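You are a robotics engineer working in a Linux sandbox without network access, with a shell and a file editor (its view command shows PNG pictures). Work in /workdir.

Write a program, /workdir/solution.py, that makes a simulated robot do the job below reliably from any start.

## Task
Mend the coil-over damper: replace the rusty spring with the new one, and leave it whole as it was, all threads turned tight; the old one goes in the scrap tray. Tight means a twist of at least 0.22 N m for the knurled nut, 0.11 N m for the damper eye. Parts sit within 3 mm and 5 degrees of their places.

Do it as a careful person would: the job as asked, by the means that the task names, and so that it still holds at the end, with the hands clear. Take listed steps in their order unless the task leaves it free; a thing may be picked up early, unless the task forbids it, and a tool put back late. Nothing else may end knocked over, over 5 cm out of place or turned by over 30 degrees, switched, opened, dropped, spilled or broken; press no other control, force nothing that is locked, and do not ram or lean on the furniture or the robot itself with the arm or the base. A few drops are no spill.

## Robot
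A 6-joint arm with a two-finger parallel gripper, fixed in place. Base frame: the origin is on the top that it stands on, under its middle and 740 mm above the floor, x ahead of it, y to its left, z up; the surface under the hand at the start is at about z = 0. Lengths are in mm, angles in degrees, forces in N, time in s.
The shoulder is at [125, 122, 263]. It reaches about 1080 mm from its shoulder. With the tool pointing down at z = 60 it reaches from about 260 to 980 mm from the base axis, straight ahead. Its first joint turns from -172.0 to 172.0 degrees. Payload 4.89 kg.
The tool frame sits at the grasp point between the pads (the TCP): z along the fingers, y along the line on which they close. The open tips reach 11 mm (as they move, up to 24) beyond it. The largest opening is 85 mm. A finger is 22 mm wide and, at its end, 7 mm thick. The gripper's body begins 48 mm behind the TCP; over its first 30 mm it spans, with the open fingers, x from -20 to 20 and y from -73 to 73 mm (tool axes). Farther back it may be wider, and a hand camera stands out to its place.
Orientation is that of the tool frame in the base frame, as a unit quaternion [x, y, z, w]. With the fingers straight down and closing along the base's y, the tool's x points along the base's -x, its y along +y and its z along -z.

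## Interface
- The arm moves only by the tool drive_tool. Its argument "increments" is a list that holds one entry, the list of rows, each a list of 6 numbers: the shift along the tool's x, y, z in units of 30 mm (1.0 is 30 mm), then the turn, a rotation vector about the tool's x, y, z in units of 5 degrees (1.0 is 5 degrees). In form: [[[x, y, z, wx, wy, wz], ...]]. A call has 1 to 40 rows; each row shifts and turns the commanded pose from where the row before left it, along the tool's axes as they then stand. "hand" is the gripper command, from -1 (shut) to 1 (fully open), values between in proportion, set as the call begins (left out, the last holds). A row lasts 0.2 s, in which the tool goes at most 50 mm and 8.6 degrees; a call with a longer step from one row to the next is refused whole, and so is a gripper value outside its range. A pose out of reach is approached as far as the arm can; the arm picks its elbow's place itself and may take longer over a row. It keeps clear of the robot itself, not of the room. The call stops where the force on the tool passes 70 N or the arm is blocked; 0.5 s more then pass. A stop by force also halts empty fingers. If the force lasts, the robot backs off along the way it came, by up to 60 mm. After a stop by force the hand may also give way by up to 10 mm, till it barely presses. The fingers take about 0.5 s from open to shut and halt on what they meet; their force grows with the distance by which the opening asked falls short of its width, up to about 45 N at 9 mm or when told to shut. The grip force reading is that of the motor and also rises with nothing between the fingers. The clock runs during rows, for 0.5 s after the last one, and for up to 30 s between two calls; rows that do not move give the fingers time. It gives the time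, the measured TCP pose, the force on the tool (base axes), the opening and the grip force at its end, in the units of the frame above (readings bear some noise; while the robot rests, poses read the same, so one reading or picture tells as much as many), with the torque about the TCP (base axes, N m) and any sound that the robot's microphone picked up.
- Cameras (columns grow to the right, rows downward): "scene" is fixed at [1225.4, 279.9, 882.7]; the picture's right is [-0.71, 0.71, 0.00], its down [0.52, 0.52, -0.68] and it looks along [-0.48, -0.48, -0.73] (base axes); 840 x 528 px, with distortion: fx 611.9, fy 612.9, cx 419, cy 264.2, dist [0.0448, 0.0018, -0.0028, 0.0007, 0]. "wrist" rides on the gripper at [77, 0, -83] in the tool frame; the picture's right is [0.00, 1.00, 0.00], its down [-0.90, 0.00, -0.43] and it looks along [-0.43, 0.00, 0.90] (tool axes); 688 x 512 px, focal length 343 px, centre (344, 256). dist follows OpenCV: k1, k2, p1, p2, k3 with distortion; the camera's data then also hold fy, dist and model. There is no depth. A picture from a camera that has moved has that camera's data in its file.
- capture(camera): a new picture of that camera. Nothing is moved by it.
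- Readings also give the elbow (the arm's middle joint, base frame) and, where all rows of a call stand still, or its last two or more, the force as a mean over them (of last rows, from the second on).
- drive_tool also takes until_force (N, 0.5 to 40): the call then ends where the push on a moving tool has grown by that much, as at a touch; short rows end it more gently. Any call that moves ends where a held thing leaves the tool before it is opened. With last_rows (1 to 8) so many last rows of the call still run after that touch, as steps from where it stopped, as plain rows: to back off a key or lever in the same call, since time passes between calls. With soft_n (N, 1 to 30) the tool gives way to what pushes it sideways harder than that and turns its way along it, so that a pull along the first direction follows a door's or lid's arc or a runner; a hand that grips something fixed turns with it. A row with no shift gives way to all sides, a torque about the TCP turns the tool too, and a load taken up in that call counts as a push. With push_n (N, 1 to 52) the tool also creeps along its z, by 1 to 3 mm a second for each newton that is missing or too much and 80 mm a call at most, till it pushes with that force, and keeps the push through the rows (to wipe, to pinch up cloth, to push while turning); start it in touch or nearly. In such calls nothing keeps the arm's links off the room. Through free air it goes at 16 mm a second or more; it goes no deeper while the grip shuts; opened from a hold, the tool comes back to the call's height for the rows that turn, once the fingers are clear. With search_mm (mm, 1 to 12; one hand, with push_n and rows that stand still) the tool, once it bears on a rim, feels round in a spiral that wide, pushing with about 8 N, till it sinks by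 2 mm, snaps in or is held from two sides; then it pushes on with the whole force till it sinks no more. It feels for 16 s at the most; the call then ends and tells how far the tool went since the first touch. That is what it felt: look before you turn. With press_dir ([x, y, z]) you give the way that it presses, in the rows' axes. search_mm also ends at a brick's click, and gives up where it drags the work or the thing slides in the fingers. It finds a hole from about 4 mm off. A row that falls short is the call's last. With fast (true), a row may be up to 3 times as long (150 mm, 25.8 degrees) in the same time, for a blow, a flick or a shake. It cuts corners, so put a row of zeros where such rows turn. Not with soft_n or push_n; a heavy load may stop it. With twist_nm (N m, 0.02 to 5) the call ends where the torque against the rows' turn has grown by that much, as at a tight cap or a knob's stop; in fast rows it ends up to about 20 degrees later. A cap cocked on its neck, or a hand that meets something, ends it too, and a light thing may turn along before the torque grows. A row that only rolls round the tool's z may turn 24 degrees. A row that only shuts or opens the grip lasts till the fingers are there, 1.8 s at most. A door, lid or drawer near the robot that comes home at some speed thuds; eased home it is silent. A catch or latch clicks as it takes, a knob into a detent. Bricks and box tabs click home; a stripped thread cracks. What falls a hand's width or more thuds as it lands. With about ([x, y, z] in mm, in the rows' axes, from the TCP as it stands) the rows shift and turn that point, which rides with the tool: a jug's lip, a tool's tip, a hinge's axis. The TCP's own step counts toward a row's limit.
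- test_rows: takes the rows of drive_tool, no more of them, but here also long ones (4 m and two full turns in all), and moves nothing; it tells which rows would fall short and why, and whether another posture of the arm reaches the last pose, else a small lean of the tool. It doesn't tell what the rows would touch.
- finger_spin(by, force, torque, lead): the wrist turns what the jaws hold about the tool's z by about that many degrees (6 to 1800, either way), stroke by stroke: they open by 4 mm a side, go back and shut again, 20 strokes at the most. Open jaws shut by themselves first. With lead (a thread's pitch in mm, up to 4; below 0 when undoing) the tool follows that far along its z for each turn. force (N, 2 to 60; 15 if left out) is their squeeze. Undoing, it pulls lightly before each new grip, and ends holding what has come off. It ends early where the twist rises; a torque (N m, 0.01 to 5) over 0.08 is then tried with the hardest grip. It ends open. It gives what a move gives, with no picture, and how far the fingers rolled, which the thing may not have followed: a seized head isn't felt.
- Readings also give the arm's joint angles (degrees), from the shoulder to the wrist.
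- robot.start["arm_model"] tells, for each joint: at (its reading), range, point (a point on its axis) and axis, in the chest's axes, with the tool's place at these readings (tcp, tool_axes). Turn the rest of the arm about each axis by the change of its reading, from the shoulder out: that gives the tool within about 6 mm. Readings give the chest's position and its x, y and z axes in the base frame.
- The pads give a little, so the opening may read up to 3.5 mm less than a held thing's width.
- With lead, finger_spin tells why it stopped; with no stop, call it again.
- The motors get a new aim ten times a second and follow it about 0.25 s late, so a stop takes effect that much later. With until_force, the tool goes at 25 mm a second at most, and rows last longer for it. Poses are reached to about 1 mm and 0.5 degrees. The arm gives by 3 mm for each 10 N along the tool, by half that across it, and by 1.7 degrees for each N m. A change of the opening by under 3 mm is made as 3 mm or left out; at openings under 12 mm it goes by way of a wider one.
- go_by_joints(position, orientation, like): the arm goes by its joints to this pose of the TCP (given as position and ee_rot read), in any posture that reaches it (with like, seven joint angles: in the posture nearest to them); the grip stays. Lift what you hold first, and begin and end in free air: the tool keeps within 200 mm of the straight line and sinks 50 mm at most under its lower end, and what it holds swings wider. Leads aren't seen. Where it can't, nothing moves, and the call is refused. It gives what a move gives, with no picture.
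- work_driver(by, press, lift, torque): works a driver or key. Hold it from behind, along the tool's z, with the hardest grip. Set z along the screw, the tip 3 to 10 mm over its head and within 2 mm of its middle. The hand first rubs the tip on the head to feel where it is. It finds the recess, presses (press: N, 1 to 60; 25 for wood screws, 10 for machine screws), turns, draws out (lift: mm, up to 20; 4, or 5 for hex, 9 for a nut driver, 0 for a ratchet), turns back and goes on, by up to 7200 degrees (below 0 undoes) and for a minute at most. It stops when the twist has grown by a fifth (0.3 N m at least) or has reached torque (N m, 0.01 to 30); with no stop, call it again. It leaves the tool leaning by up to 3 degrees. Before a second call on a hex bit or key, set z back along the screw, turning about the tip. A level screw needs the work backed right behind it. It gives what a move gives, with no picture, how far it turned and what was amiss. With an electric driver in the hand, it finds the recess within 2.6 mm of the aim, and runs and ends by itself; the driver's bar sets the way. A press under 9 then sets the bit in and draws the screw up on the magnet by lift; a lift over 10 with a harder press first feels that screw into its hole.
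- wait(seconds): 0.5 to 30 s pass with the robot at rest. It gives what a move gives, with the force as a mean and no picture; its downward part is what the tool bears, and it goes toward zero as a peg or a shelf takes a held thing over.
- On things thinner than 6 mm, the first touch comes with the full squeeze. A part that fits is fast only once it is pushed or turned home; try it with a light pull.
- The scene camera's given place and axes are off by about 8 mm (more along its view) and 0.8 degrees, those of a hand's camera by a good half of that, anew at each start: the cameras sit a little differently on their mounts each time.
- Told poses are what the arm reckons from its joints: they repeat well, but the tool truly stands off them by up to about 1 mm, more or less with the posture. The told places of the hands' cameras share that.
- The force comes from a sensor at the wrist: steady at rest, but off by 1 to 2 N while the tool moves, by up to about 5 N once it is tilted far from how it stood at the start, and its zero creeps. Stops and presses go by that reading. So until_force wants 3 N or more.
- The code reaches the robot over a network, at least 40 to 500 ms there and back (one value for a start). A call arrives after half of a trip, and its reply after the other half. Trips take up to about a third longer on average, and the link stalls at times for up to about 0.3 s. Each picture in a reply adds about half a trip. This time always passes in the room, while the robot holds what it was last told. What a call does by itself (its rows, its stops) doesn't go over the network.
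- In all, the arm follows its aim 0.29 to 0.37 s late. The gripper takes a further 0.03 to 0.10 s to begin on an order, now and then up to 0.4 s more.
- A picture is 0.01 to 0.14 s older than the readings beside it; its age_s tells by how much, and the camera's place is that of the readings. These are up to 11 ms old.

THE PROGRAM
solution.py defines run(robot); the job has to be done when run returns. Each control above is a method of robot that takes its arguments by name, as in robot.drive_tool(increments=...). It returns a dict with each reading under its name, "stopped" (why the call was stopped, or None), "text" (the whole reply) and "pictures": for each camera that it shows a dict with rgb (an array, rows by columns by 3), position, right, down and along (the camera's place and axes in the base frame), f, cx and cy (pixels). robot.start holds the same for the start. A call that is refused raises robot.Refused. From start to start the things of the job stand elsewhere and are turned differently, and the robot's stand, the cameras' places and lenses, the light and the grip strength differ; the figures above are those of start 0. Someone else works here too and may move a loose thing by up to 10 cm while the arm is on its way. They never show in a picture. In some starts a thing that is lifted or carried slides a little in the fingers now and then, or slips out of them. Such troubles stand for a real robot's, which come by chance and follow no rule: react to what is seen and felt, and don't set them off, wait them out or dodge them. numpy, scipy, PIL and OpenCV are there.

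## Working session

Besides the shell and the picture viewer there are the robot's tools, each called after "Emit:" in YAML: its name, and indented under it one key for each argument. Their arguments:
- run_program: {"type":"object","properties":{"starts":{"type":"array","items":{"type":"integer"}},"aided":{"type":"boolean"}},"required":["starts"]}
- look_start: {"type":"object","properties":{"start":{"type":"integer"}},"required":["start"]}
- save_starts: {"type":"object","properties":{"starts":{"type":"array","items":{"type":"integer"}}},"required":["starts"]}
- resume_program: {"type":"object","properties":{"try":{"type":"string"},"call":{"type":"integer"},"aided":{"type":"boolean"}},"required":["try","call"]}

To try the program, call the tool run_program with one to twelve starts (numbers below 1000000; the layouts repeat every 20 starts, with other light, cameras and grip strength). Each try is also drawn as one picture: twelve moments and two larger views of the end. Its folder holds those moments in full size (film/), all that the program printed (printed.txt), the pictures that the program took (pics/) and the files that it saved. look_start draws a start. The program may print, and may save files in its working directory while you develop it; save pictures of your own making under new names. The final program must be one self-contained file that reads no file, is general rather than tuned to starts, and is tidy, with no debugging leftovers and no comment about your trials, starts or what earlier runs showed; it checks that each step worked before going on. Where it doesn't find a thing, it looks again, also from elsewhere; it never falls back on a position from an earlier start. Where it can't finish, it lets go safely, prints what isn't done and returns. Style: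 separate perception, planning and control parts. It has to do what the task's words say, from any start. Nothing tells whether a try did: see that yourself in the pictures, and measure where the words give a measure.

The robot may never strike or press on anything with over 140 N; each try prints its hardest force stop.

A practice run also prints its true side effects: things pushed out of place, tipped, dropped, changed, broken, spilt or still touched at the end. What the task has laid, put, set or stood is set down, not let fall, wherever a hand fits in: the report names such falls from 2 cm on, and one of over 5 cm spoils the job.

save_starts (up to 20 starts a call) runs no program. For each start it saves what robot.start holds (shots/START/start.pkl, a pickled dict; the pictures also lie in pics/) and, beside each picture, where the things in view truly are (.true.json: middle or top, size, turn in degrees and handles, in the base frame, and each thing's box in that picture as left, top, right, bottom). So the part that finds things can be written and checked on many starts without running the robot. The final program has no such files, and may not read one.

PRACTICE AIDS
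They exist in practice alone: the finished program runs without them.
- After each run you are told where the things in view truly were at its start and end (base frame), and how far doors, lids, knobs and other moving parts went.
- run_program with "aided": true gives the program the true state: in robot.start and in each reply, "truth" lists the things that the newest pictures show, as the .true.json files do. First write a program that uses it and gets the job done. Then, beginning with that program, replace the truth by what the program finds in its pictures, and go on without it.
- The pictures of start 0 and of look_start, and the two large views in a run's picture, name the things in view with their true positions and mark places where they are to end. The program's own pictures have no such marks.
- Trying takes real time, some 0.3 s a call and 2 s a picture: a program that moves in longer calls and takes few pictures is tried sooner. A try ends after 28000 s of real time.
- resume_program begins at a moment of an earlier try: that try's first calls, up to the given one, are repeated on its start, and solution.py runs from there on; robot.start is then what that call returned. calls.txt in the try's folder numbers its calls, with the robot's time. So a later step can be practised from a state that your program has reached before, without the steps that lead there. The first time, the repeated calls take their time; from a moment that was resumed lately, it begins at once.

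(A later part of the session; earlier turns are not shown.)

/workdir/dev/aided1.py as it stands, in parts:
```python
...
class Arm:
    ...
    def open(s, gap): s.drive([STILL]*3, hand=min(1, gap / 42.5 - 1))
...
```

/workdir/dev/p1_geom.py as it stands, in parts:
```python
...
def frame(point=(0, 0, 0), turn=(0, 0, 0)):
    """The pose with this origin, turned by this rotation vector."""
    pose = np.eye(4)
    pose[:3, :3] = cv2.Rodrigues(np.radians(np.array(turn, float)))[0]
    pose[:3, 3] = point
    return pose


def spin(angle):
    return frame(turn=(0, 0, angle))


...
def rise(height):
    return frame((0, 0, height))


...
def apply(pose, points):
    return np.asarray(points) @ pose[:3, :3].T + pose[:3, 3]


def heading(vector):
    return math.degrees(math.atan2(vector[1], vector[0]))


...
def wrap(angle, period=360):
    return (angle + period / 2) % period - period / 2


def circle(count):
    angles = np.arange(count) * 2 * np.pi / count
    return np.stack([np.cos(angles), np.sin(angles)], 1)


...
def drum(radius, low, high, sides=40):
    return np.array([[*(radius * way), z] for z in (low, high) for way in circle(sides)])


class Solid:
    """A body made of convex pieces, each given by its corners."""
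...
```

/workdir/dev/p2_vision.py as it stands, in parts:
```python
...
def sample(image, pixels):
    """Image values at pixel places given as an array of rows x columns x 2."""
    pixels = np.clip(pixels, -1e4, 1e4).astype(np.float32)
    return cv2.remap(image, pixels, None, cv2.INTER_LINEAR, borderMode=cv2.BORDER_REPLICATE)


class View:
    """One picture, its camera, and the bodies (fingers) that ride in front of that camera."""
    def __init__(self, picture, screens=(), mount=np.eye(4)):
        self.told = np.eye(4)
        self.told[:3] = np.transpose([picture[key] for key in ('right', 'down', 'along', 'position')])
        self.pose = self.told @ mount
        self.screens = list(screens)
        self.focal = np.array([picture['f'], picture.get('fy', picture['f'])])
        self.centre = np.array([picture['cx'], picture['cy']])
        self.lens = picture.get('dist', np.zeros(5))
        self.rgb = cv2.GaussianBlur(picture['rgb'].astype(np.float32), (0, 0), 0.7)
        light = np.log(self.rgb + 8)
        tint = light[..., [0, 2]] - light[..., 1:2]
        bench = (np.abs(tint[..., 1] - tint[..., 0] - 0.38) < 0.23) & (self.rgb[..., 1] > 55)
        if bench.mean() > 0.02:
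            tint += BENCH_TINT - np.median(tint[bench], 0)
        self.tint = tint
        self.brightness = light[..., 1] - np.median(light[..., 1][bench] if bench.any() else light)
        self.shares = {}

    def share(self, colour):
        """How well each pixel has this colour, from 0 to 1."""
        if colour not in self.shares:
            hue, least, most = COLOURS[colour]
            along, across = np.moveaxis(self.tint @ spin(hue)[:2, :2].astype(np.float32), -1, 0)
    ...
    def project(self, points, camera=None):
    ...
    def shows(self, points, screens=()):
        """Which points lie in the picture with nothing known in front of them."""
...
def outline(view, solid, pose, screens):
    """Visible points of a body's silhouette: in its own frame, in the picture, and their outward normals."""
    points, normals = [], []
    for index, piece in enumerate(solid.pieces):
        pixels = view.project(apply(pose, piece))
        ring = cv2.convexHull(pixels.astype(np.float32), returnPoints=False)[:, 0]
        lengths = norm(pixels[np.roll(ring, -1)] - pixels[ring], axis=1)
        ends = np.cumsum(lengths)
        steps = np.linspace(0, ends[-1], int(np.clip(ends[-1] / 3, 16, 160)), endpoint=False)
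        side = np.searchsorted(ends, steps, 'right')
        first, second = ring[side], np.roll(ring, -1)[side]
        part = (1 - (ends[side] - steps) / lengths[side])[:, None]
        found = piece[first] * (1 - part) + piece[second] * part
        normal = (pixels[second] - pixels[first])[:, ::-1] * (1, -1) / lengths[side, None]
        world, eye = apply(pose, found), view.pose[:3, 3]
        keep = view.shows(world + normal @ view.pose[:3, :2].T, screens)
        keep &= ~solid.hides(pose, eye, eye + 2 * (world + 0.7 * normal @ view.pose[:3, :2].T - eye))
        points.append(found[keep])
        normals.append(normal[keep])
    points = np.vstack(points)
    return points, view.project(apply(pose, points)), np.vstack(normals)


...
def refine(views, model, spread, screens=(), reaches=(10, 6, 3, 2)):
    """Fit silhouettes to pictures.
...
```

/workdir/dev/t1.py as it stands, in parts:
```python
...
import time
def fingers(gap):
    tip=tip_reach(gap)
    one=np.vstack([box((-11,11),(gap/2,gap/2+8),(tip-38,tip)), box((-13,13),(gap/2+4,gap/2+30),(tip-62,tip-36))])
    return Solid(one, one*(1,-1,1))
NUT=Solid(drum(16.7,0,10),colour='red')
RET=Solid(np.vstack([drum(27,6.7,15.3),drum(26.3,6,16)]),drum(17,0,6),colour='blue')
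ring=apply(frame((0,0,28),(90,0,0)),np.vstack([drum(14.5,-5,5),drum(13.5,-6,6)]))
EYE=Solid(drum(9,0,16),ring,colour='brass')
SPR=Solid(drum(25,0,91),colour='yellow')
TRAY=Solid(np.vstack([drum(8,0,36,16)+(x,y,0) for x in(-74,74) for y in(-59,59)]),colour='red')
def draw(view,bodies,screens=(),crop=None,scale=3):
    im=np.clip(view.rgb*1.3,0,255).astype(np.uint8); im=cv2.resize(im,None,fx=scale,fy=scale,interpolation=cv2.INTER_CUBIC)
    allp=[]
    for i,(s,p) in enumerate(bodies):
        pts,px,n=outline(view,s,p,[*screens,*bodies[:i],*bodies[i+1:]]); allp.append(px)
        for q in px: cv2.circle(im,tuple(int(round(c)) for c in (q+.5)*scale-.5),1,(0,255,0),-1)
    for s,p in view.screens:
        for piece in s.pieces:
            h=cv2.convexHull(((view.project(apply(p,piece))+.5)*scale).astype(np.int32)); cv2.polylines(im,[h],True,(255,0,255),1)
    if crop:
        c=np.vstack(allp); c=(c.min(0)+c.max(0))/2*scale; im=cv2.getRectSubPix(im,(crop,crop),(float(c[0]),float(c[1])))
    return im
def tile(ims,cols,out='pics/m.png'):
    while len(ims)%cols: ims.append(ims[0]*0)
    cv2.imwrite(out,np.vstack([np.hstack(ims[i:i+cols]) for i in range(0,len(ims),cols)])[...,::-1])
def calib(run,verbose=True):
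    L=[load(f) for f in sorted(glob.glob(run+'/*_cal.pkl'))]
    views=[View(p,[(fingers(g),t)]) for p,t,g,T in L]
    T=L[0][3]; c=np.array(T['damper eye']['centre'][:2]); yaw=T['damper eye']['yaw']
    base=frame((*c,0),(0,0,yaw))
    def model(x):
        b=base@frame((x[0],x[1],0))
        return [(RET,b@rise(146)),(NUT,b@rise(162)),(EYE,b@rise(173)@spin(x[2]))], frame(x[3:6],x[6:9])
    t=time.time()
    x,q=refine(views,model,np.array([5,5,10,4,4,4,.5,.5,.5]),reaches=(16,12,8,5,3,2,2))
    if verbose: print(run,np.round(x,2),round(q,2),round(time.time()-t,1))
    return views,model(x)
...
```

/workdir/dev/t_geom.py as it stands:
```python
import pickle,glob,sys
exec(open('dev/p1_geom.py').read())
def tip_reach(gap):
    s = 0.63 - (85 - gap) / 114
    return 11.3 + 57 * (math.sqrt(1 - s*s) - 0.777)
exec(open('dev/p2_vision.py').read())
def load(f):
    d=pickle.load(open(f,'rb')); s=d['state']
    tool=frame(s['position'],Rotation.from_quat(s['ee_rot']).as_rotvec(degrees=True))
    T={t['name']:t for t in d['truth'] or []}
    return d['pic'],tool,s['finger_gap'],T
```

View /workdir/pics/m.png

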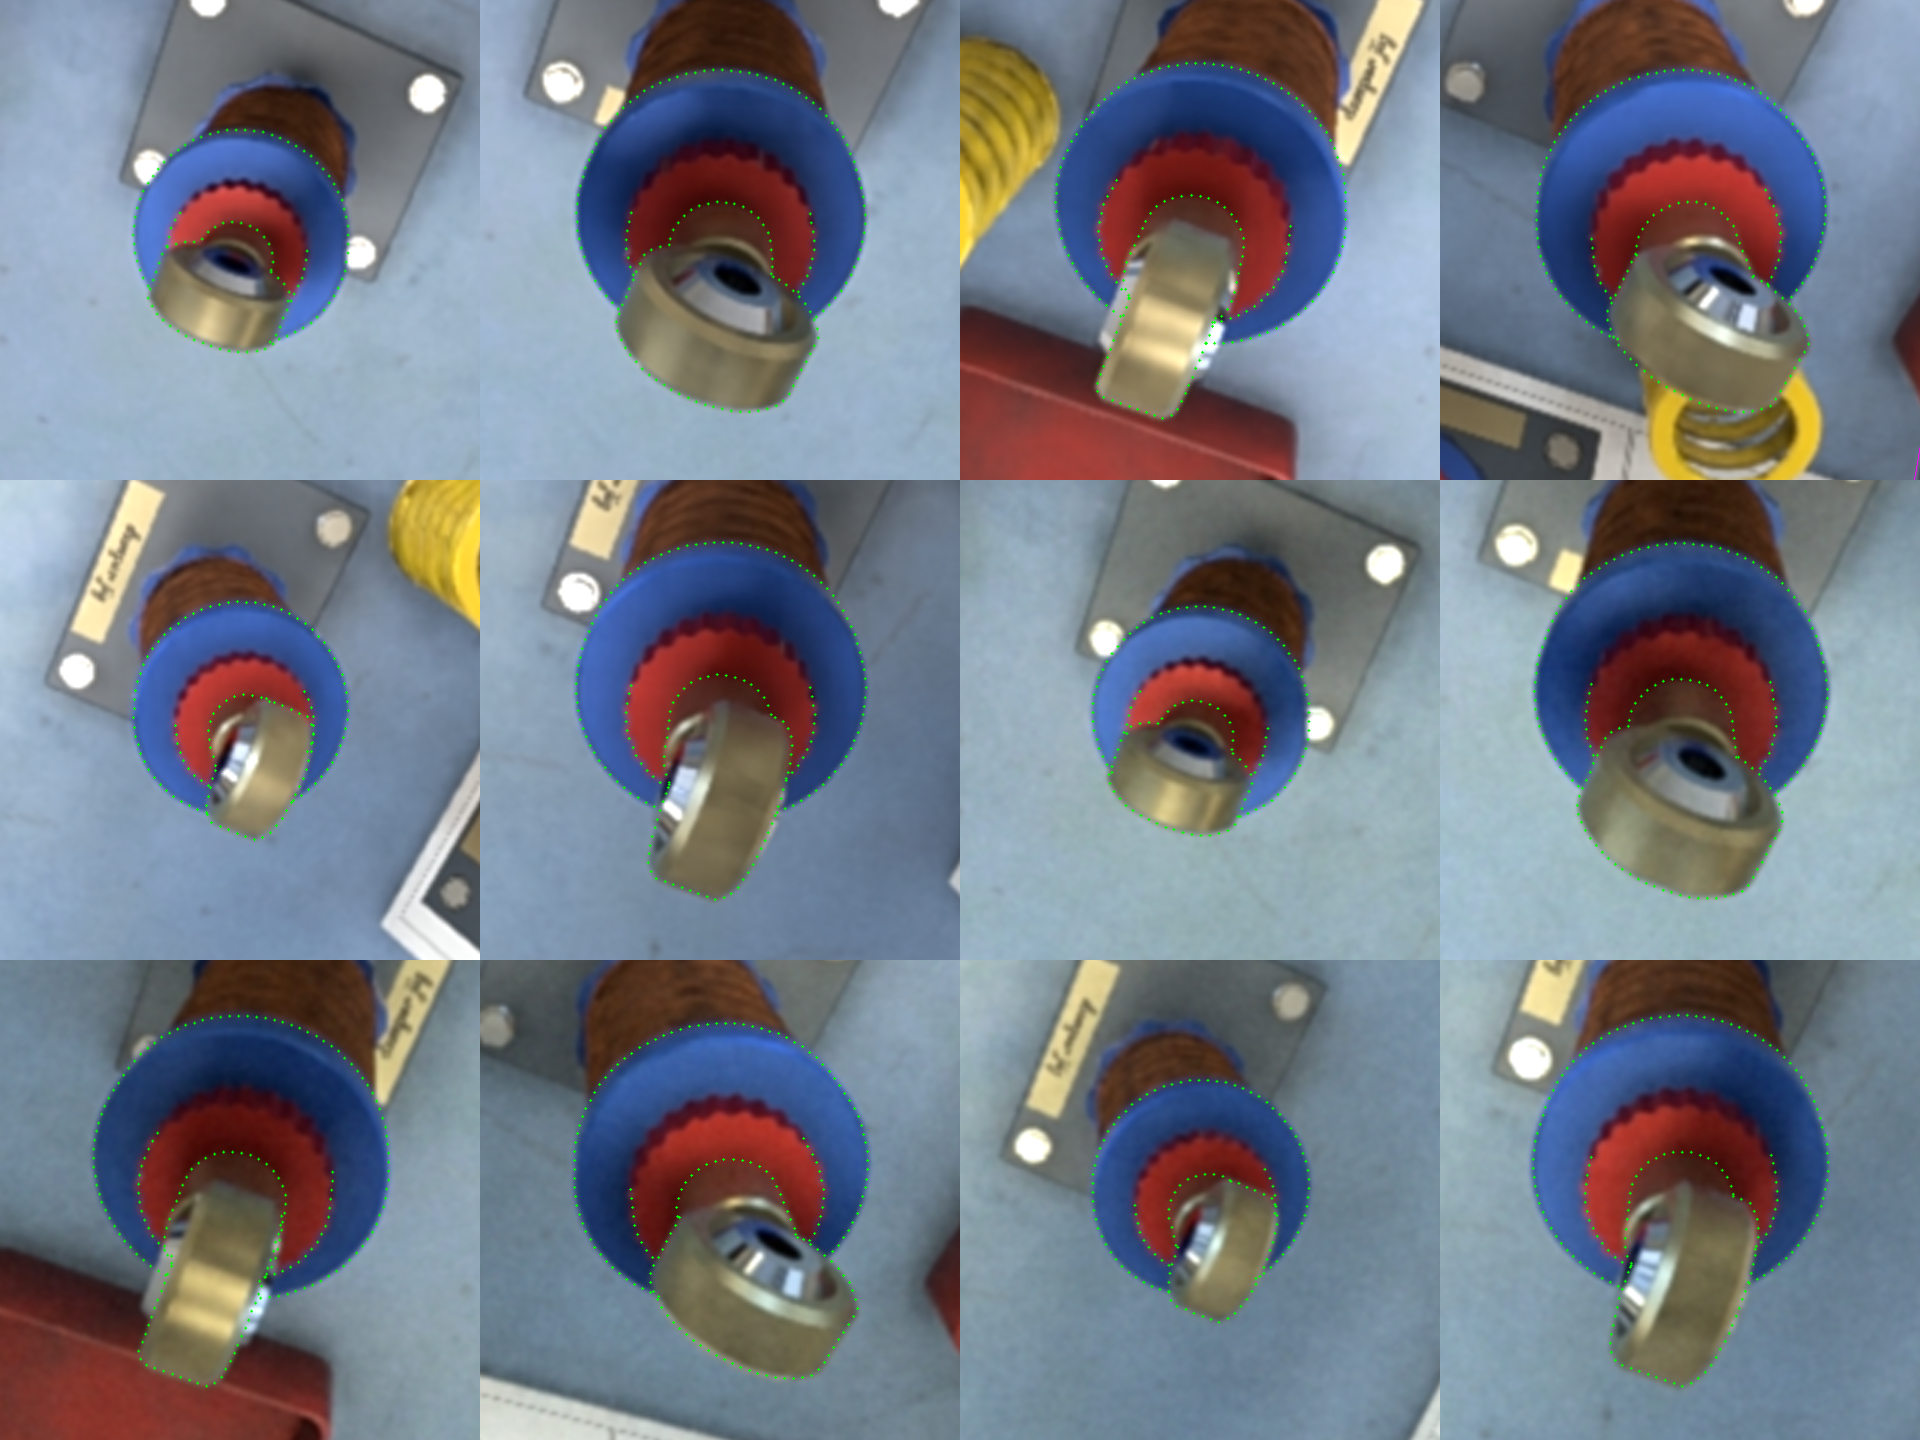

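```bash
cd /workdir; python - <<'E'
import re
s=open('dev/p2_vision.py').read()
s=s.replace("keep = view.shows(world + normal @ view.pose[:3, :2].T, screens)","keep = view.shows(world + 0.015 * (eye - world) + normal @ view.pose[:3, :2].T, screens)")
open('dev/p2_vision.py','w').write(s)
E
cat > dev/t2.py <<'E'
exec(open('dev/t1.py').read().split("if __name__")[0])
RUNS=['runs/008_start0']+[f'runs/009_start{i}' for i in (1,2,4,8,9,15)]
def S(a,b,c): return np.diag([1+a,1+b,1+c,1.])
def V(f,m):
    p,t,g,T=load(f); return View(p,[(fingers(g),t)],m),t,T
if __name__=='__main__':
  ims=[]
  for run in RUNS:
    views,(b,m)=calib(run,False)
    L=[V(f,m) for f in sorted(glob.glob(run+'/*_cal.pkl')+glob.glob(run+'/*_survey.pkl'))]
    T={}
    for l in L: T.update(l[2])
    vs=[l[0] for l in L]; base=b[0][1]@rise(-146)
    damper=[(Solid(drum(27,0,162),drum(15,162,216)),base)]
    tp=frame((*T['scrap tray']['top'][:2],0),(0,0,T['scrap tray']['yaw']))
    x,q=refine(vs,lambda x:([(TRAY,tp@frame((x[0],x[1],0),(0,0,x[2]))@S(*x[3:]))],None),np.array([5,5,3,.1,.1,.3]),damper); print(run,'tray',np.round(x[:3],1),np.round((1+x[3:])*(164,134,36),1),round(q,2),end=' ')
    sp=frame((*T['new spring']['centre'][:2],0))
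    x,q=refine(vs,lambda x:([(SPR,sp@frame((x[0],x[1],0))@S(x[2],x[2],x[3]))],None),np.array([5,5,.1,.1]),damper); print('spring',np.round(x[:2],1),np.round((1+x[2:])*(25,91),1),round(q,2))
    # dims of the three small parts
    def model(x): return [(RET,b[0][1]@rise(x[1])@S(x[0],x[0],0)),(NUT,b[1][1]@rise(x[3])@S(x[2],x[2],0)),(EYE,b[2][1]@rise(x[6])@S(x[4],x[5],0))],None
    x,q=refine(views,model,np.array([.1,2,.1,2,.1,.1,2]),reaches=(3,2,2)); print('    ret r,dz',round(27*(1+x[0]),2),round(x[1],2),'nut',round(16.7*(1+x[2]),2),round(x[3],2),'eye',round(14.5*(1+x[4]),2),round(6*(1+x[5]),2),round(x[6],2))
    if run[-1] in '14':
        for v in vs[:3]: ims.append(draw(v,[(TRAY,tp),(SPR,sp),(Solid(box((-50,50),(-40,40),(0,8))),base)],damper,scale=1))
  tile(ims,3)
E
python dev/t2.py
```

```text
Traceback (most recent call last):
  File "/workdir/dev/t2.py", line 15, in <module>
    tp=frame((*T['scrap tray']['top'][:2],0),(0,0,T['scrap tray']['yaw']))
               ~~~~~~~~~~~~~~~^^^^^^^
KeyError: 'top'
```

View /workdir/pics/m.png

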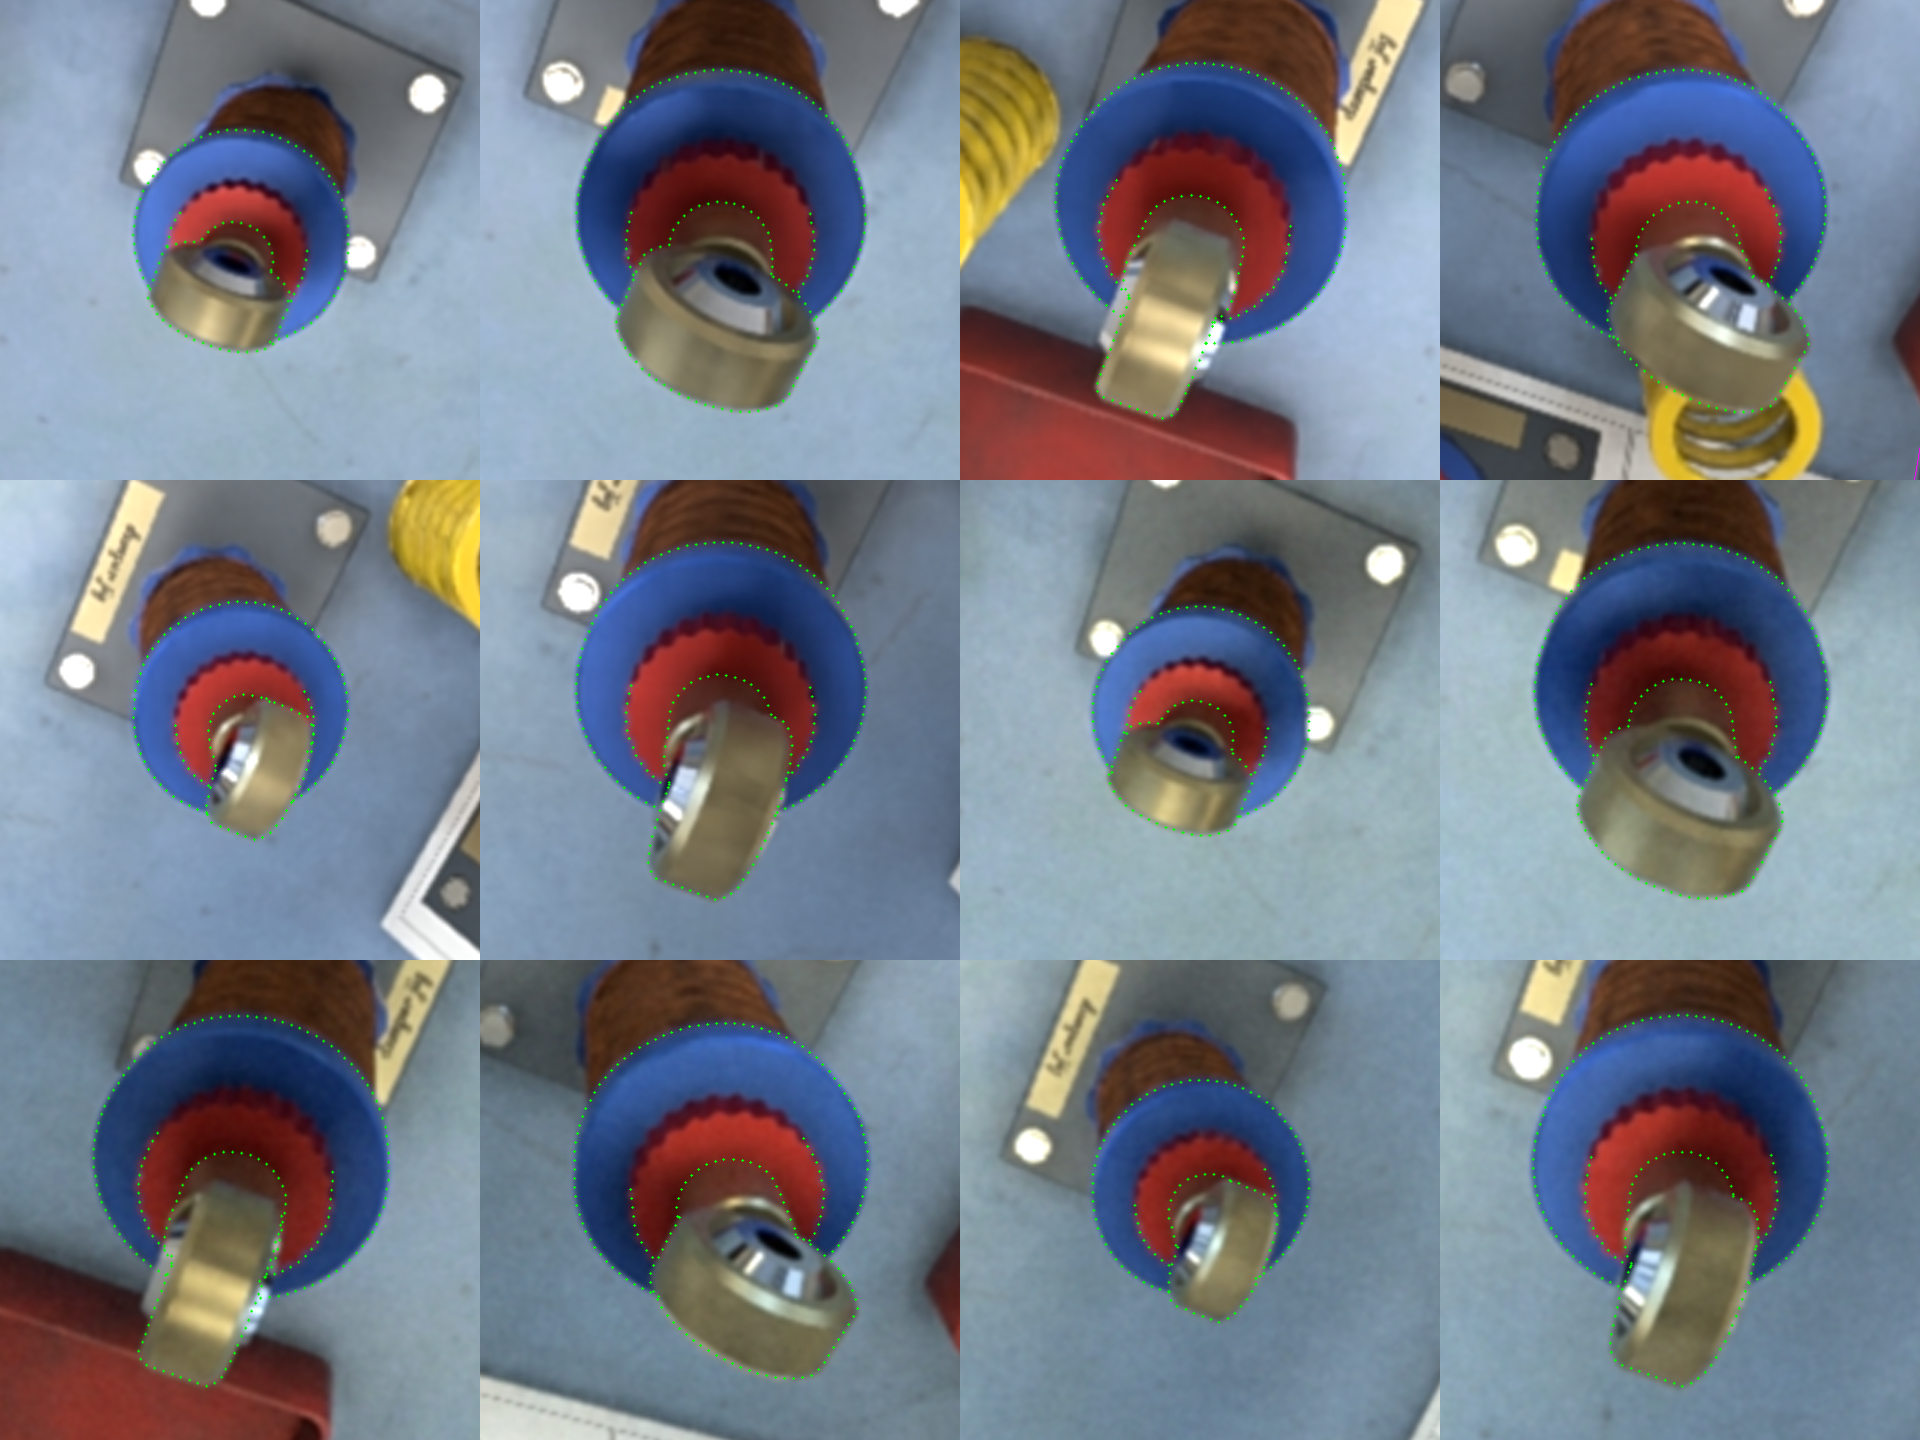

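```bash
cd /workdir; sed -i "s/    for l in L: T.update(l\[2\])/    for l in L: T.update({k:v for k,v in l[2].items() if k not in T and ('top' in v or 'centre' in v)})/" dev/t2.py; python dev/t2.py; python -c "
import pickle,glob
for f in sorted(glob.glob('runs/008_start0/00*.pkl')): print([t for t in pickle.load(open(f,'rb'))['truth'] if 'tray' in t['name']])"
```

```text
runs/008_start0 tray [-3.7  0.5  0.2] [168.2 139.9  37.6] 0.97 spring [-0.5 -0.3] [24.6 89.4] 0.99
    ret r,dz 26.97 0.05 nut 15.88 3.0 eye 14.42 5.85 0.23
runs/009_start1 tray [-1.8  0.8  0.2] [166.6 139.7  36.9] 0.9 spring [ 0.5 -1. ] [25. 88.] 1.0
    ret r,dz 27.0 0.03 nut 15.94 2.96 eye 14.42 5.81 0.29
runs/009_start2 tray [-3.1 -0.   0.2] [168.5 140.4  36.4] 0.97 spring [-0.6  1. ] [24.8 88.5] 1.0
    ret r,dz 26.99 -0.02 nut 15.88 3.13 eye 14.43 5.85 0.25
runs/009_start4 tray [-2.7  0.1  0.2] [168.5 140.1  36.4] 0.95 spring [-0.3 -1.1] [24.5 89.2] 1.0
    ret r,dz 27.01 -0.05 nut 15.87 3.15 eye 14.34 5.92 0.24
runs/009_start8 tray [-1.8  0.6  0.2] [166.5 139.5  37.3] 0.92 spring [-0.9  1.4] [24.4 89.8] 0.99
    ret r,dz 26.97 -0.01 nut 15.89 3.12 eye 14.42 5.79 0.38
runs/009_start9 tray [-3.2  0.2  0.1] [168.3 140.   37.2] 0.96 spring [ 1. -0.] [24.9 88.4] 0.99
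    ret r,dz 26.97 -0.02 nut 15.89 3.2 eye 14.38 5.88 0.18
runs/009_start15 tray [-2.   0.6  0.4] [167.1 139.8  37.2] 0.89 spring [ 0.1 -1. ] [24.8 89.5] 0.97
    ret r,dz 26.99 0.06 nut 16.01 2.6 eye 14.41 5.93 0.11
[{'name': 'scrap tray', 'top': [1030.0, -155.0, 4.0], 'size': [164.0, 134.0], 'yaw': 180.0}]
[{'name': 'scrap tray', 'top': [1030.0, -155.0, 4.0], 'size': [164.0, 134.0], 'yaw': 180.0}]
[{'name': 'scrap tray', 'top': [1030.0, -155.0, 4.0], 'size': [164.0, 134.0], 'yaw': 180.0}]
[{'name': 'scrap tray', 'top': [1030.0, -155.0, 4.0], 'size': [164.0, 134.0], 'yaw': 180.0}, {'name': 'scrap tray', 'centre': [1030.0, -155.0, 20.0], 'size': [170.0, 140.0, 40.0], 'yaw': 180.0, 'tilt': 0, 'foot_top_z': [0.0, 40.0]}]
[{'name': 'scrap tray', 'top': [1030.0, -155.0, 4.0], 'size': [164.0, 134.0], 'yaw': 180.0}, {'name': 'scrap tray', 'centre': [1030.0, -155.0, 20.0], 'size': [170.0, 140.0, 40.0], 'yaw': 180.0, 'tilt': 0, 'foot_top_z': [0.0, 40.0]}]
[{'name': 'scrap tray', 'top': [1030.0, -155.0, 4.0], 'size': [164.0, 134.0], 'yaw': 180.0}, {'name': 'scrap tray', 'centre': [1030.0, -155.0, 20.0], 'size': [170.0, 140.0, 40.0], 'yaw': 180.0, 'tilt': 0, 'foot_top_z': [0.0, 40.0]}]
[{'name': 'scrap tray', 'top': [1030.0, -155.0, 4.0], 'size': [164.0, 134.0], 'yaw': 180.0}, {'name': 'scrap tray', 'centre': [1030.0, -155.0, 20.0], 'size': [170.0, 140.0, 40.0], 'yaw': 180.0, 'tilt': 0, 'foot_top_z': [0.0, 40.0]}]
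[{'name': 'scrap tray', 'top': [1030.0, -155.0, 4.0], 'size': [164.0, 134.0], 'yaw': 180.0}, {'name': 'scrap tray', 'centre': [1030.0, -155.0, 20.0], 'size': [170.0, 140.0, 40.0], 'yaw': 180.0, 'tilt': 0, 'foot_top_z': [0.0, 40.0]}]
[{'name': 'scrap tray', 'top': [1030.0, -155.0, 4.0], 'size': [164.0, 134.0], 'yaw': 180.0}, {'name': 'scrap tray', 'centre': [1030.0, -155.0, 20.0], 'size': [170.0, 140.0, 40.0], 'yaw': 180.0, 'tilt': 0, 'foot_top_z': [0.0, 40.0]}]
```

```bash
cd /workdir; cat > dev/t3.py <<'E'
exec(open('dev/t2.py').read().split("if __name__=='__main__':\n  ims")[0])
FACE=Solid(box((-200,200),(-.5,.5),(0,280)),colour='white')
ims=[]
for run in RUNS:
    views,(b,m)=calib(run,False)
    L=[V(f,m) for f in sorted(glob.glob(run+'/*_cal.pkl')+glob.glob(run+'/*_survey.pkl'))]
    vs=[l[0] for l in L]; base=b[0][1]@rise(-146)
    s=int(run.split('start')[1]); sv=View(pickle.load(open(f'shots/{s}/start.pkl','rb'))['pictures']['scene'])
    damper=[(Solid(drum(27,0,162),drum(15,162,216)),base)]
    T=L[0][2]; ty=T['scrap tray']['yaw']-180
    best=None
    g=np.array([(x,0,z) for x in np.linspace(-190,190,8) for z in np.linspace(10,270,6)]); o=np.array([(x,0,z) for x in (-225,225) for z in np.linspace(10,200,6)]+[(x,20,0) for x in np.linspace(-190,190,12)])
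    for dx in range(-60,260,20):
      for dy in range(-240,-60,15):
        for a in range(-30,31,5):
            p=frame((*base[:2,3],0),(0,0,ty))@frame((dx,dy,0),(0,0,a)); pf=p@frame(turn=(22,0,0))
            sc=sum(sample(v.share('bench'),v.project(apply(p,o[12:]))[None]).mean()+sample(v.share('white'),v.project(apply(pf,g))[None]).mean()+sample(v.share('bench'),v.project(apply(pf,o[:12]))[None]).mean()-sample(v.share('bench'),v.project(apply(pf,g))[None]).mean() for v in (sv,vs[0],vs[1]))
            if best is None or sc>best[0]: best=(sc,p,dx,dy,a)
    p=best[1]
    mod=lambda x:([(FACE,p@frame((x[0],x[1],0),(0,0,x[2]))@frame(turn=(22+x[3],0,0))@S(x[4],0,x[5]))],None)
    x,q=refine(vs+[sv],mod,np.array([20,20,5,8,.2,.2]),damper,reaches=(25,16,10,6,3,3))
    print(run,best[2:],np.round(x[:4],1),np.round((1+x[4:])*(400,280)),round(q,2))
    if run[-1] in '148':
        for v in (vs[0],vs[1],sv): ims.append(cv2.resize(draw(v,mod(x)[0],damper,scale=1),(688,512)))
tile(ims,3)
E
python dev/t3.py
```

```text
runs/008_start0 (100, -135, 10) [-4.   2.   2.   3.1] [412. 287.] 0.56
runs/009_start1 (100, -135, 5) [14.8  2.5 -3.6  8.2] [427. 279.] 0.73
runs/009_start2 (0, -150, 0) [ 1.8  6.9 -2.3  7.4] [425. 278.] 0.65
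runs/009_start4 (100, -135, 0) [2.8 0.6 0.3 5.5] [414. 280.] 0.6
runs/009_start8 (-40, -165, 5) [-5.7 -7.2 -0.1  7. ] [424. 279.] 0.81
runs/009_start9 (120, -165, 0) [-4.9  4.1  0.3  5.3] [417. 257.] 0.58
runs/009_start15 (-60, -120, -5) [-24.3 -18.5   8.6  -4.4] [404. 278.] 0.14
```

View /workdir/pics/m.png

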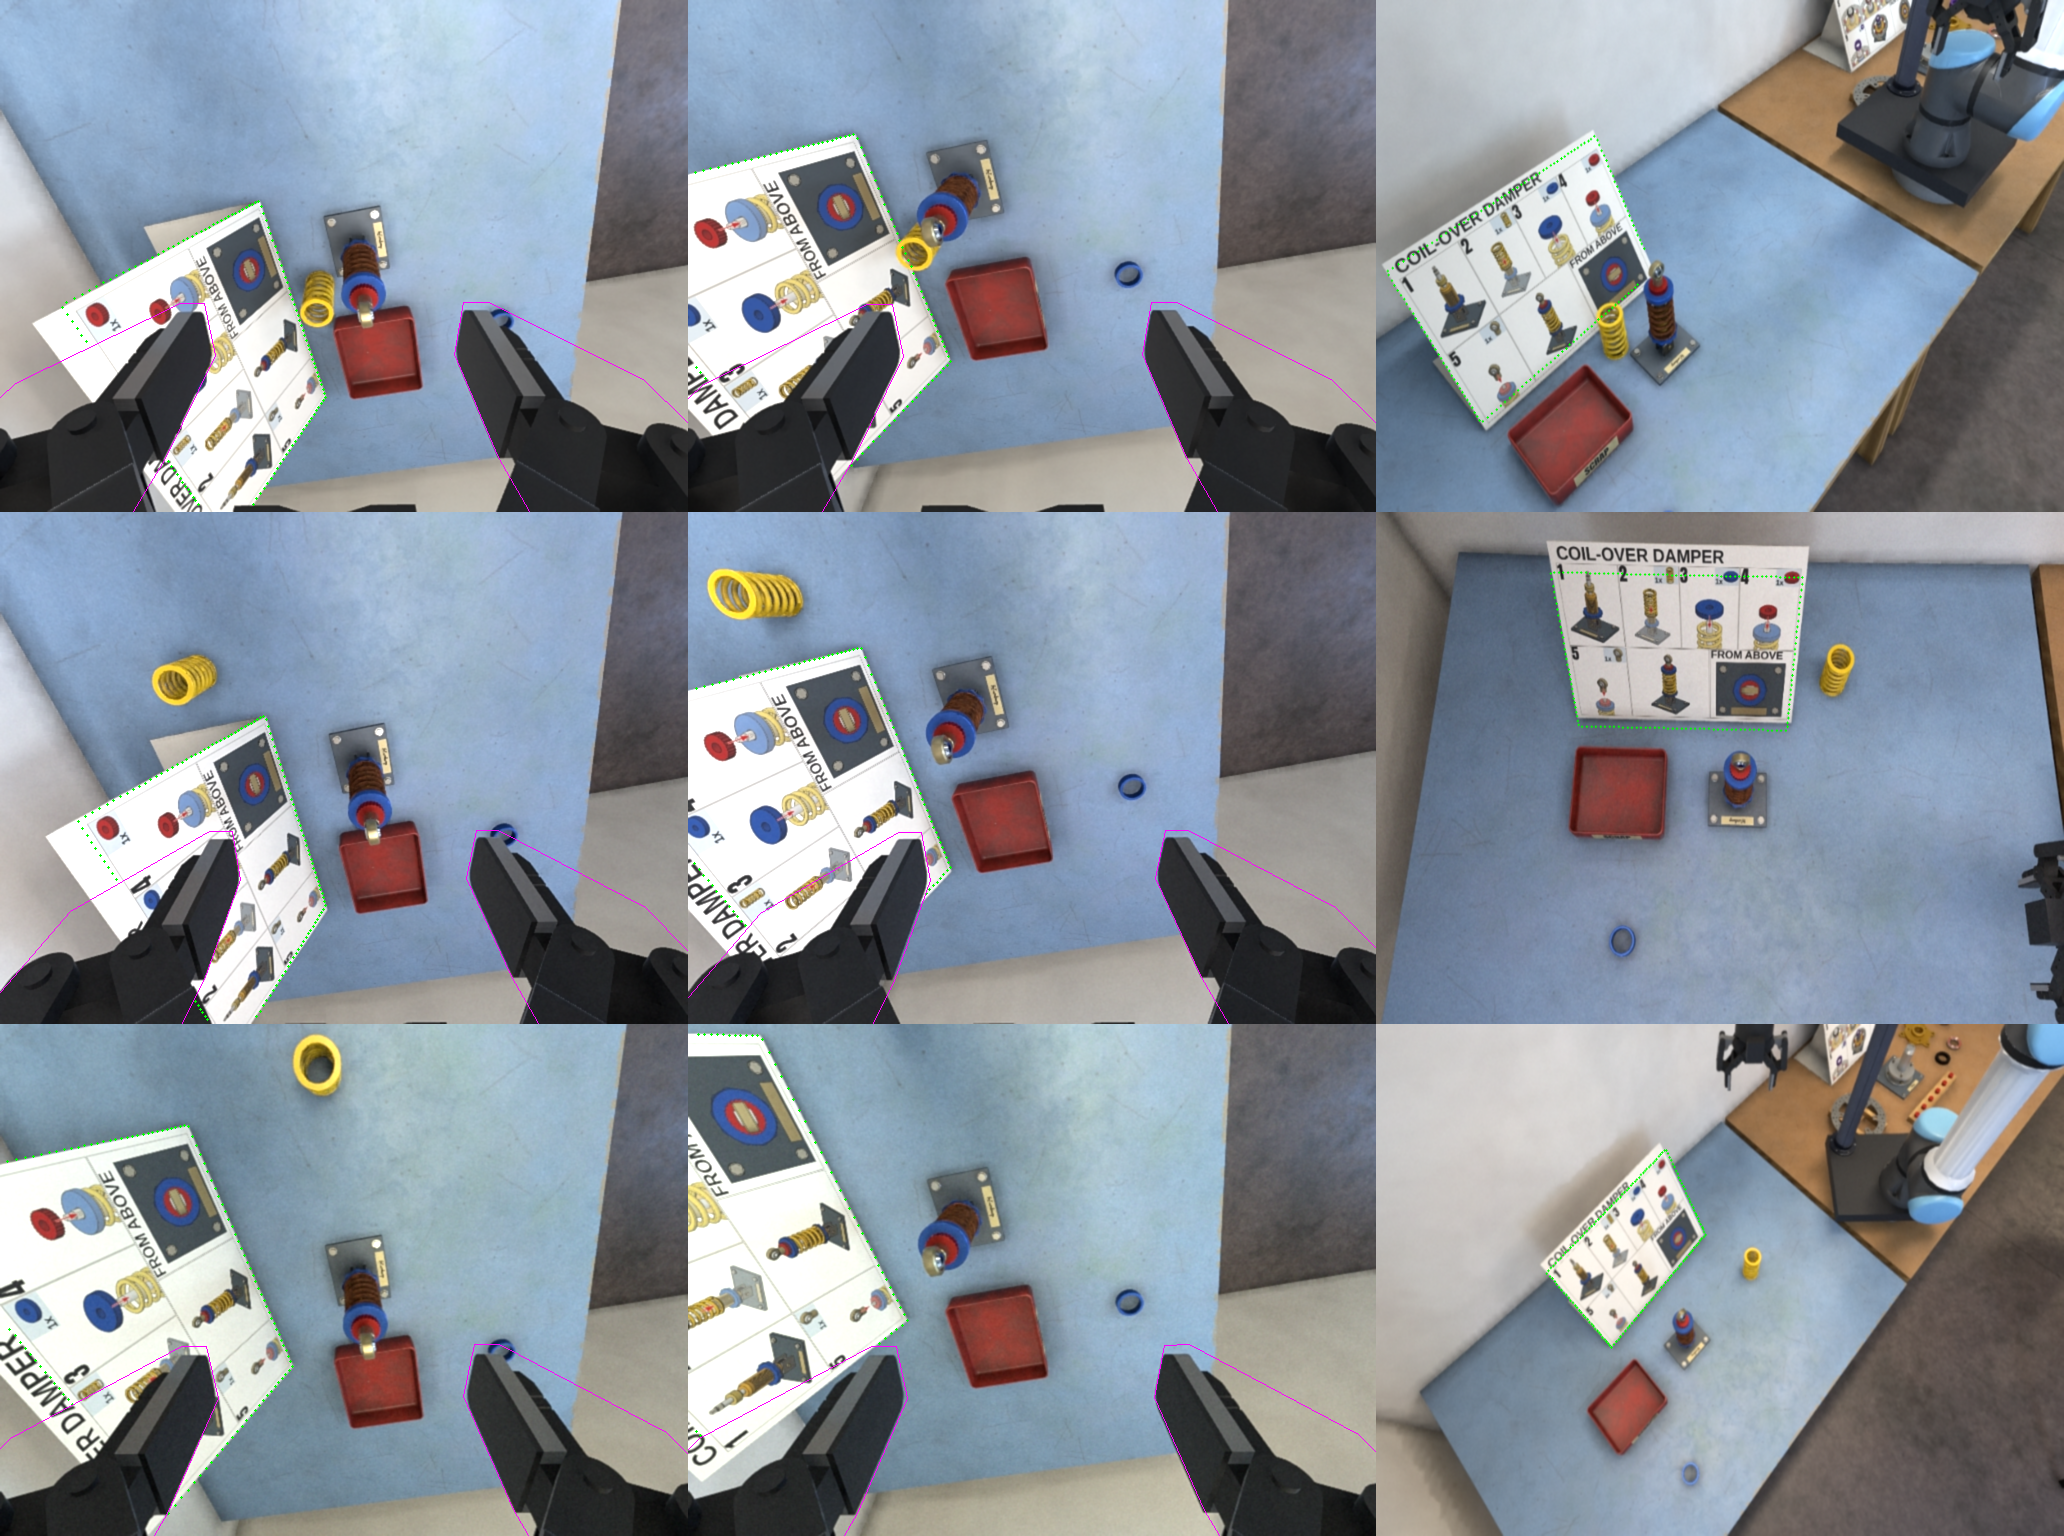

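```bash
cd /workdir; cat >> dev/p2_vision.py <<'E'


def contrast(view, solid, poses, screens):
    """For many poses at once: how much more of its colour lies just inside a body's outline than just
    outside it, summed over the part of the outline in view, and how large that part is."""
    ways = circle(24).astype(np.float32)
    corners = solid.corners[::1 + 2 * (len(solid.corners) // 72)]
    middles = poses[:, :3, :3] @ solid.middle + poses[:, :3, 3]
    centres = view.project(middles).astype(np.float32)
    pixels = view.project(corners @ poses[:, :3, :3].swapaxes(1, 2) + poses[:, None, :3, 3]).astype(np.float32)
    support = ((pixels - centres[:, None]) @ ways.T).max(1)
    radii = (support[:, None] / (ways @ ways.T).clip(1e-3)).min(2)
    rings = [centres[:, None] + (size * radii + extra)[..., None] * ways
             for size, extra in ((0.75, 0), (0.9, 0), (1.08, 1), (1.25, 2))]
    deep, inside, outside, far = (sample(view.share(solid.colour), ring) for ring in rings)
    seen = sample(view.open, rings[1]) * sample(view.open, rings[2]) * view.shows(middles, screens)[:, None]
    return ((deep + inside - outside - far) / 2 * seen).mean(1), seen.mean(1)


def hunt(views, bodies, poses, screens=()):
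    """The pose that suits the pictures best and its score, for a group of (solid, pose in the group)."""
    solid, offset = bodies[0]
    middles = poses[:, :3, :3] @ apply(offset, solid.middle) + poses[:, :3, 3]
    likely = np.zeros(len(poses), bool)
    for view in views:
        size = view.focal[0] * np.ptp(solid.corners, axis=0).max() / np.median(norm(middles - view.pose[:3, 3], axis=1))
        blurred = cv2.blur(view.share(solid.colour), (int(size) + 1,) * 2) * view.open
        u, v = np.round(view.project(middles)).clip(0, np.array(blurred.shape[::-1]) - 1).astype(int).T
        likely |= blurred[v, u] > 0.12
    best, score = None, 0.0
    for batch in np.array_split(poses[likely], 1 + likely.sum() // 4000):
        if len(batch):
            total, seen = np.sum([contrast(view, solid, batch @ offset, screens)
                                  for view in views for solid, offset in bodies], 0) / len(bodies)
            scores = total / (seen + 0.3)
            if scores.max() > score:
                best, score = batch[scores.argmax()], float(scores.max())
    return best, score


def scatter(centre, radius, step, rests):
    """Each of these resting poses at every point of a round grid on the bench."""
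    line = np.arange(-radius, radius + 1, step)
    points = box(line, line, [0])
    points = points[norm(points, axis=1) <= radius] + (*centre[:2], 0)
    poses = np.repeat(np.array(rests)[None], len(points), 0)
    poses[..., :3, 3] += points[:, None]
    return poses.reshape(-1, 4, 4)
E
python - <<'E'
s=open('/workdir/dev/p2_vision.py').read()
s=s.replace("""        self.shares = {}
""","""        self.shares = {}
        self.open = np.pad(np.ones(np.array(bench.shape) - 4, np.float32), 2)
        for solid, pose in self.screens:
            for piece in solid.pieces:
                cv2.fillConvexPoly(self.open, cv2.convexHull(self.project(apply(pose, piece)).astype(np.int32)), 0)
""")
open('/workdir/dev/p2_vision.py','w').write(s)
s=open('/workdir/dev/t1.py').read()
a=s.index('def fingers'); b=s.index('def draw')
s=s[:a]+'''def fingers(gap):
    tip, side = tip_reach(gap), gap / 2
    pad = np.vstack([box((-11.5, 11.5), (side, side + 8), (tip - 38, tip)), box((-8, 8), [side + 14], (tip - 45, tip - 18))])
    link = np.vstack([box((-14, 14), (side + 4, side + 32), (tip - 52, tip - 39)), box((-20, 20), (10, side / 2 + 52), [-62])])
    return Solid(*(piece * (1, way, 1) for piece in (pad, link) for way in (1, -1)))
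NUT=Solid(drum(16.5,0,10),colour='red')
RET=Solid(np.vstack([drum(27,6.7,15.3),drum(26.3,6,16)]),drum(17,0,6),colour='blue')
ring=apply(frame((0,0,28.2),(90,0,0)),np.vstack([drum(14.4,-4.9,4.9),drum(13.4,-5.9,5.9)]))
EYE=Solid(drum(9,0,16),ring,colour='brass')
SPR=Solid(drum(24.8,0,90),colour='yellow')
OLD=Solid(drum(24.8,0,90),colour='rust')
TRAY=Solid(np.vstack([drum(10,2,39,16)+(x,y,0) for x in(-75,75) for y in(-60,60)]),colour='red')
FACE=Solid(apply(frame(turn=(28,0,0)),box((-212,212),(-1,0),(0,300))),colour='white')
CARD=Solid(np.vstack([FACE.corners,box((-212,212),[-215],[0])]))
'''+s[b:]
s=s.replace("(NUT,b@rise(162)),(EYE,b@rise(173)@spin(x[2]))], frame","(EYE,b@rise(173)@spin(x[2]))], frame").replace("5,5,10,4,4,4,","5,5,10,4,4,6,")
open('/workdir/dev/t1.py','w').write(s)
E
cat > dev/t4.py <<'E'
exec(open('dev/t2.py').read().split("if __name__=='__main__':\n  ims")[0])
import json
ims=[]
for i in range(20):
    s=pickle.load(open(f'shots/{i}/start.pkl','rb')); T={}
    for f in glob.glob(f'shots/{i}/pics/*.true.json'):
        for t in json.load(open(f))['things']:
            if 'centre' in t or 'top' in t: T[t['name']]=t
    tool=frame(s['position'],Rotation.from_quat(s['ee_rot']).as_rotvec(degrees=True))
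    sv=View(s['pictures']['scene']); wv=View(s['pictures']['wrist'],[(fingers(85),tool)])
    out=[i]; t0=time.time()
    for vs in ([sv],[sv,wv]):
        d,sc=hunt(vs,[(RET,rise(146)),(NUT,rise(162)),(OLD,rise(61))],scatter((500,0),900,6,[np.eye(4)]))
        out+=['D',np.round(d[:2,3]-T['spring retainer']['centre'][:2]),round(sc,2)]
    tr,sc=hunt([sv],[(TRAY,np.eye(4))],scatter(d[:3,3],600,14,[spin(a) for a in range(0,180,15)])); out+=['T',np.round(tr[:2,3]-T['scrap tray'].get('top',T['scrap tray'].get('centre'))[:2]),round(wrap(heading(tr[:,0])-T['scrap tray']['yaw'],180)),round(sc,2)]
    cd,sc=hunt([sv,wv],[(FACE,np.eye(4))],scatter(d[:3,3],500,20,[spin(a) for a in range(0,360,8)])); out+=['C',round(sc,2)]
    sp,sc=hunt([sv],[(SPR,np.eye(4))],scatter(d[:3,3],500,6,[np.eye(4)]),[(CARD,cd)]); out+=['S',np.round(sp[:2,3]-T['new spring']['centre'][:2]),round(sc,2)]
    print(*out,round(time.time()-t0,1))
    ims.append(cv2.resize(draw(sv,[(FACE,cd),(TRAY,tr),(SPR,sp),(RET,d@rise(146))],scale=1),None,fx=.58,fy=.58,interpolation=cv2.INTER_AREA))
tile(ims,4)
E
python dev/t4.py
```

```text
0 D [-10.  -7.] 0.41 D [2. 5.] 0.27 T [-20.  -7.] 0 0.59 C 0.5 S [-14.  -8.] 0.66 0.9
1 D [ 2. 11.] 0.37 D [ 2. 11.] 0.37 T [ 8. 13.] 0 0.58 C 0.37 S [ 9. 20.] 0.73 1.0
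2 D [14.  5.] 0.46 D [14.  5.] 0.45 T [20.  7.] 0 0.64 C 0.45 S [12.  6.] 0.74 0.9
3 D [-4. 25.] 0.33 D [-4. 25.] 0.23 T [-12.  27.] 0 0.62 C 0.42 S [ 2. 28.] 0.74 0.8
4 D [ -8. -13.] 0.41 D [ -8. -13.] 0.41 T [ -2. -11.] 0 0.7 C 0.46 S [-10. -16.] 0.74 0.8
5 D [-4. 17.] 0.37 D [-4. 17.] 0.27 T [-12.  19.] 0 0.53 C 0.35 S [-2. 16.] 0.59 0.9
6 D [-4.  5.] 0.39 D [-4.  5.] 0.31 T [2. 7.] 0 0.67 C 0.44 S [-4.  9.] 0.76 0.8
7 D [-8.  5.] 0.4 D [-8.  5.] 0.4 T [-16.   7.] 0 0.57 C 0.44 S [-7.  8.] 0.41 0.8
8 D [-5. -2.] 0.27 D [ 1. -2.] 0.27 T [1. 2.] 0 0.64 C 0.45 S [-1. -9.] 0.63 0.8
9 D [ 2. -7.] 0.39 D [ 2. -7.] 0.31 T [-6. -5.] 0 0.6 C 0.38 S [2. 7.] 0.38 0.7
10 D [ -4. -19.] 0.37 D [ -4. -19.] 0.37 T [  2. -17.] 0 0.67 C 0.38 S [ -8. -22.] 0.64 0.8
11 D [  2. -13.] 0.41 D [-10.  -1.] 0.24 T [ 10. -13.] 0 0.7 C 0.41 S [  3. -15.] 0.77 0.7
12 D [-8. -7.] 0.37 D [-2. -1.] 0.33 T [-10. -13.] 0 0.59 C 0.43 S [-4. -7.] 0.77 0.8
13 D [ 8. -1.] 0.32 D [ 8. -1.] 0.31 T [14.  1.] 0 0.64 C 0.46 S [12. -1.] 0.73 0.6
14 D [ 4. -7.] 0.39 D [ 4. -7.] 0.47 T [ 10. -19.] 0 0.63 C 0.4 S [ 5. -6.] 0.75 0.8
15 D [  8. -25.] 0.39 D [-220. -199.] 0.29 T [ 10. -29.] 0 0.67 C 0.38 S [ 10. -26.] 0.57 0.8
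16 D [-16. -19.] 0.38 D [-22. -19.] 0.22 T [-16. -17.] 0 0.67 C 0.38 S [-20. -18.] 0.69 0.9
17 D [-17.  -8.] 0.35 D [1. 4.] 0.22 T [-13.  -6.] 15 0.61 C 0.42 S [-17. -10.] 0.72 0.9
18 D [  2. -17.] 0.38 D [26. 13.] 0.23 T [  4. -13.] 0 0.65 C 0.45 S [  2. -17.] 0.76 0.8
19 D [10.  3.] 0.33 D [10.  3.] 0.33 T [2. 5.] 0 0.58 C 0.42 S [8. 1.] 0.65 0.7
```

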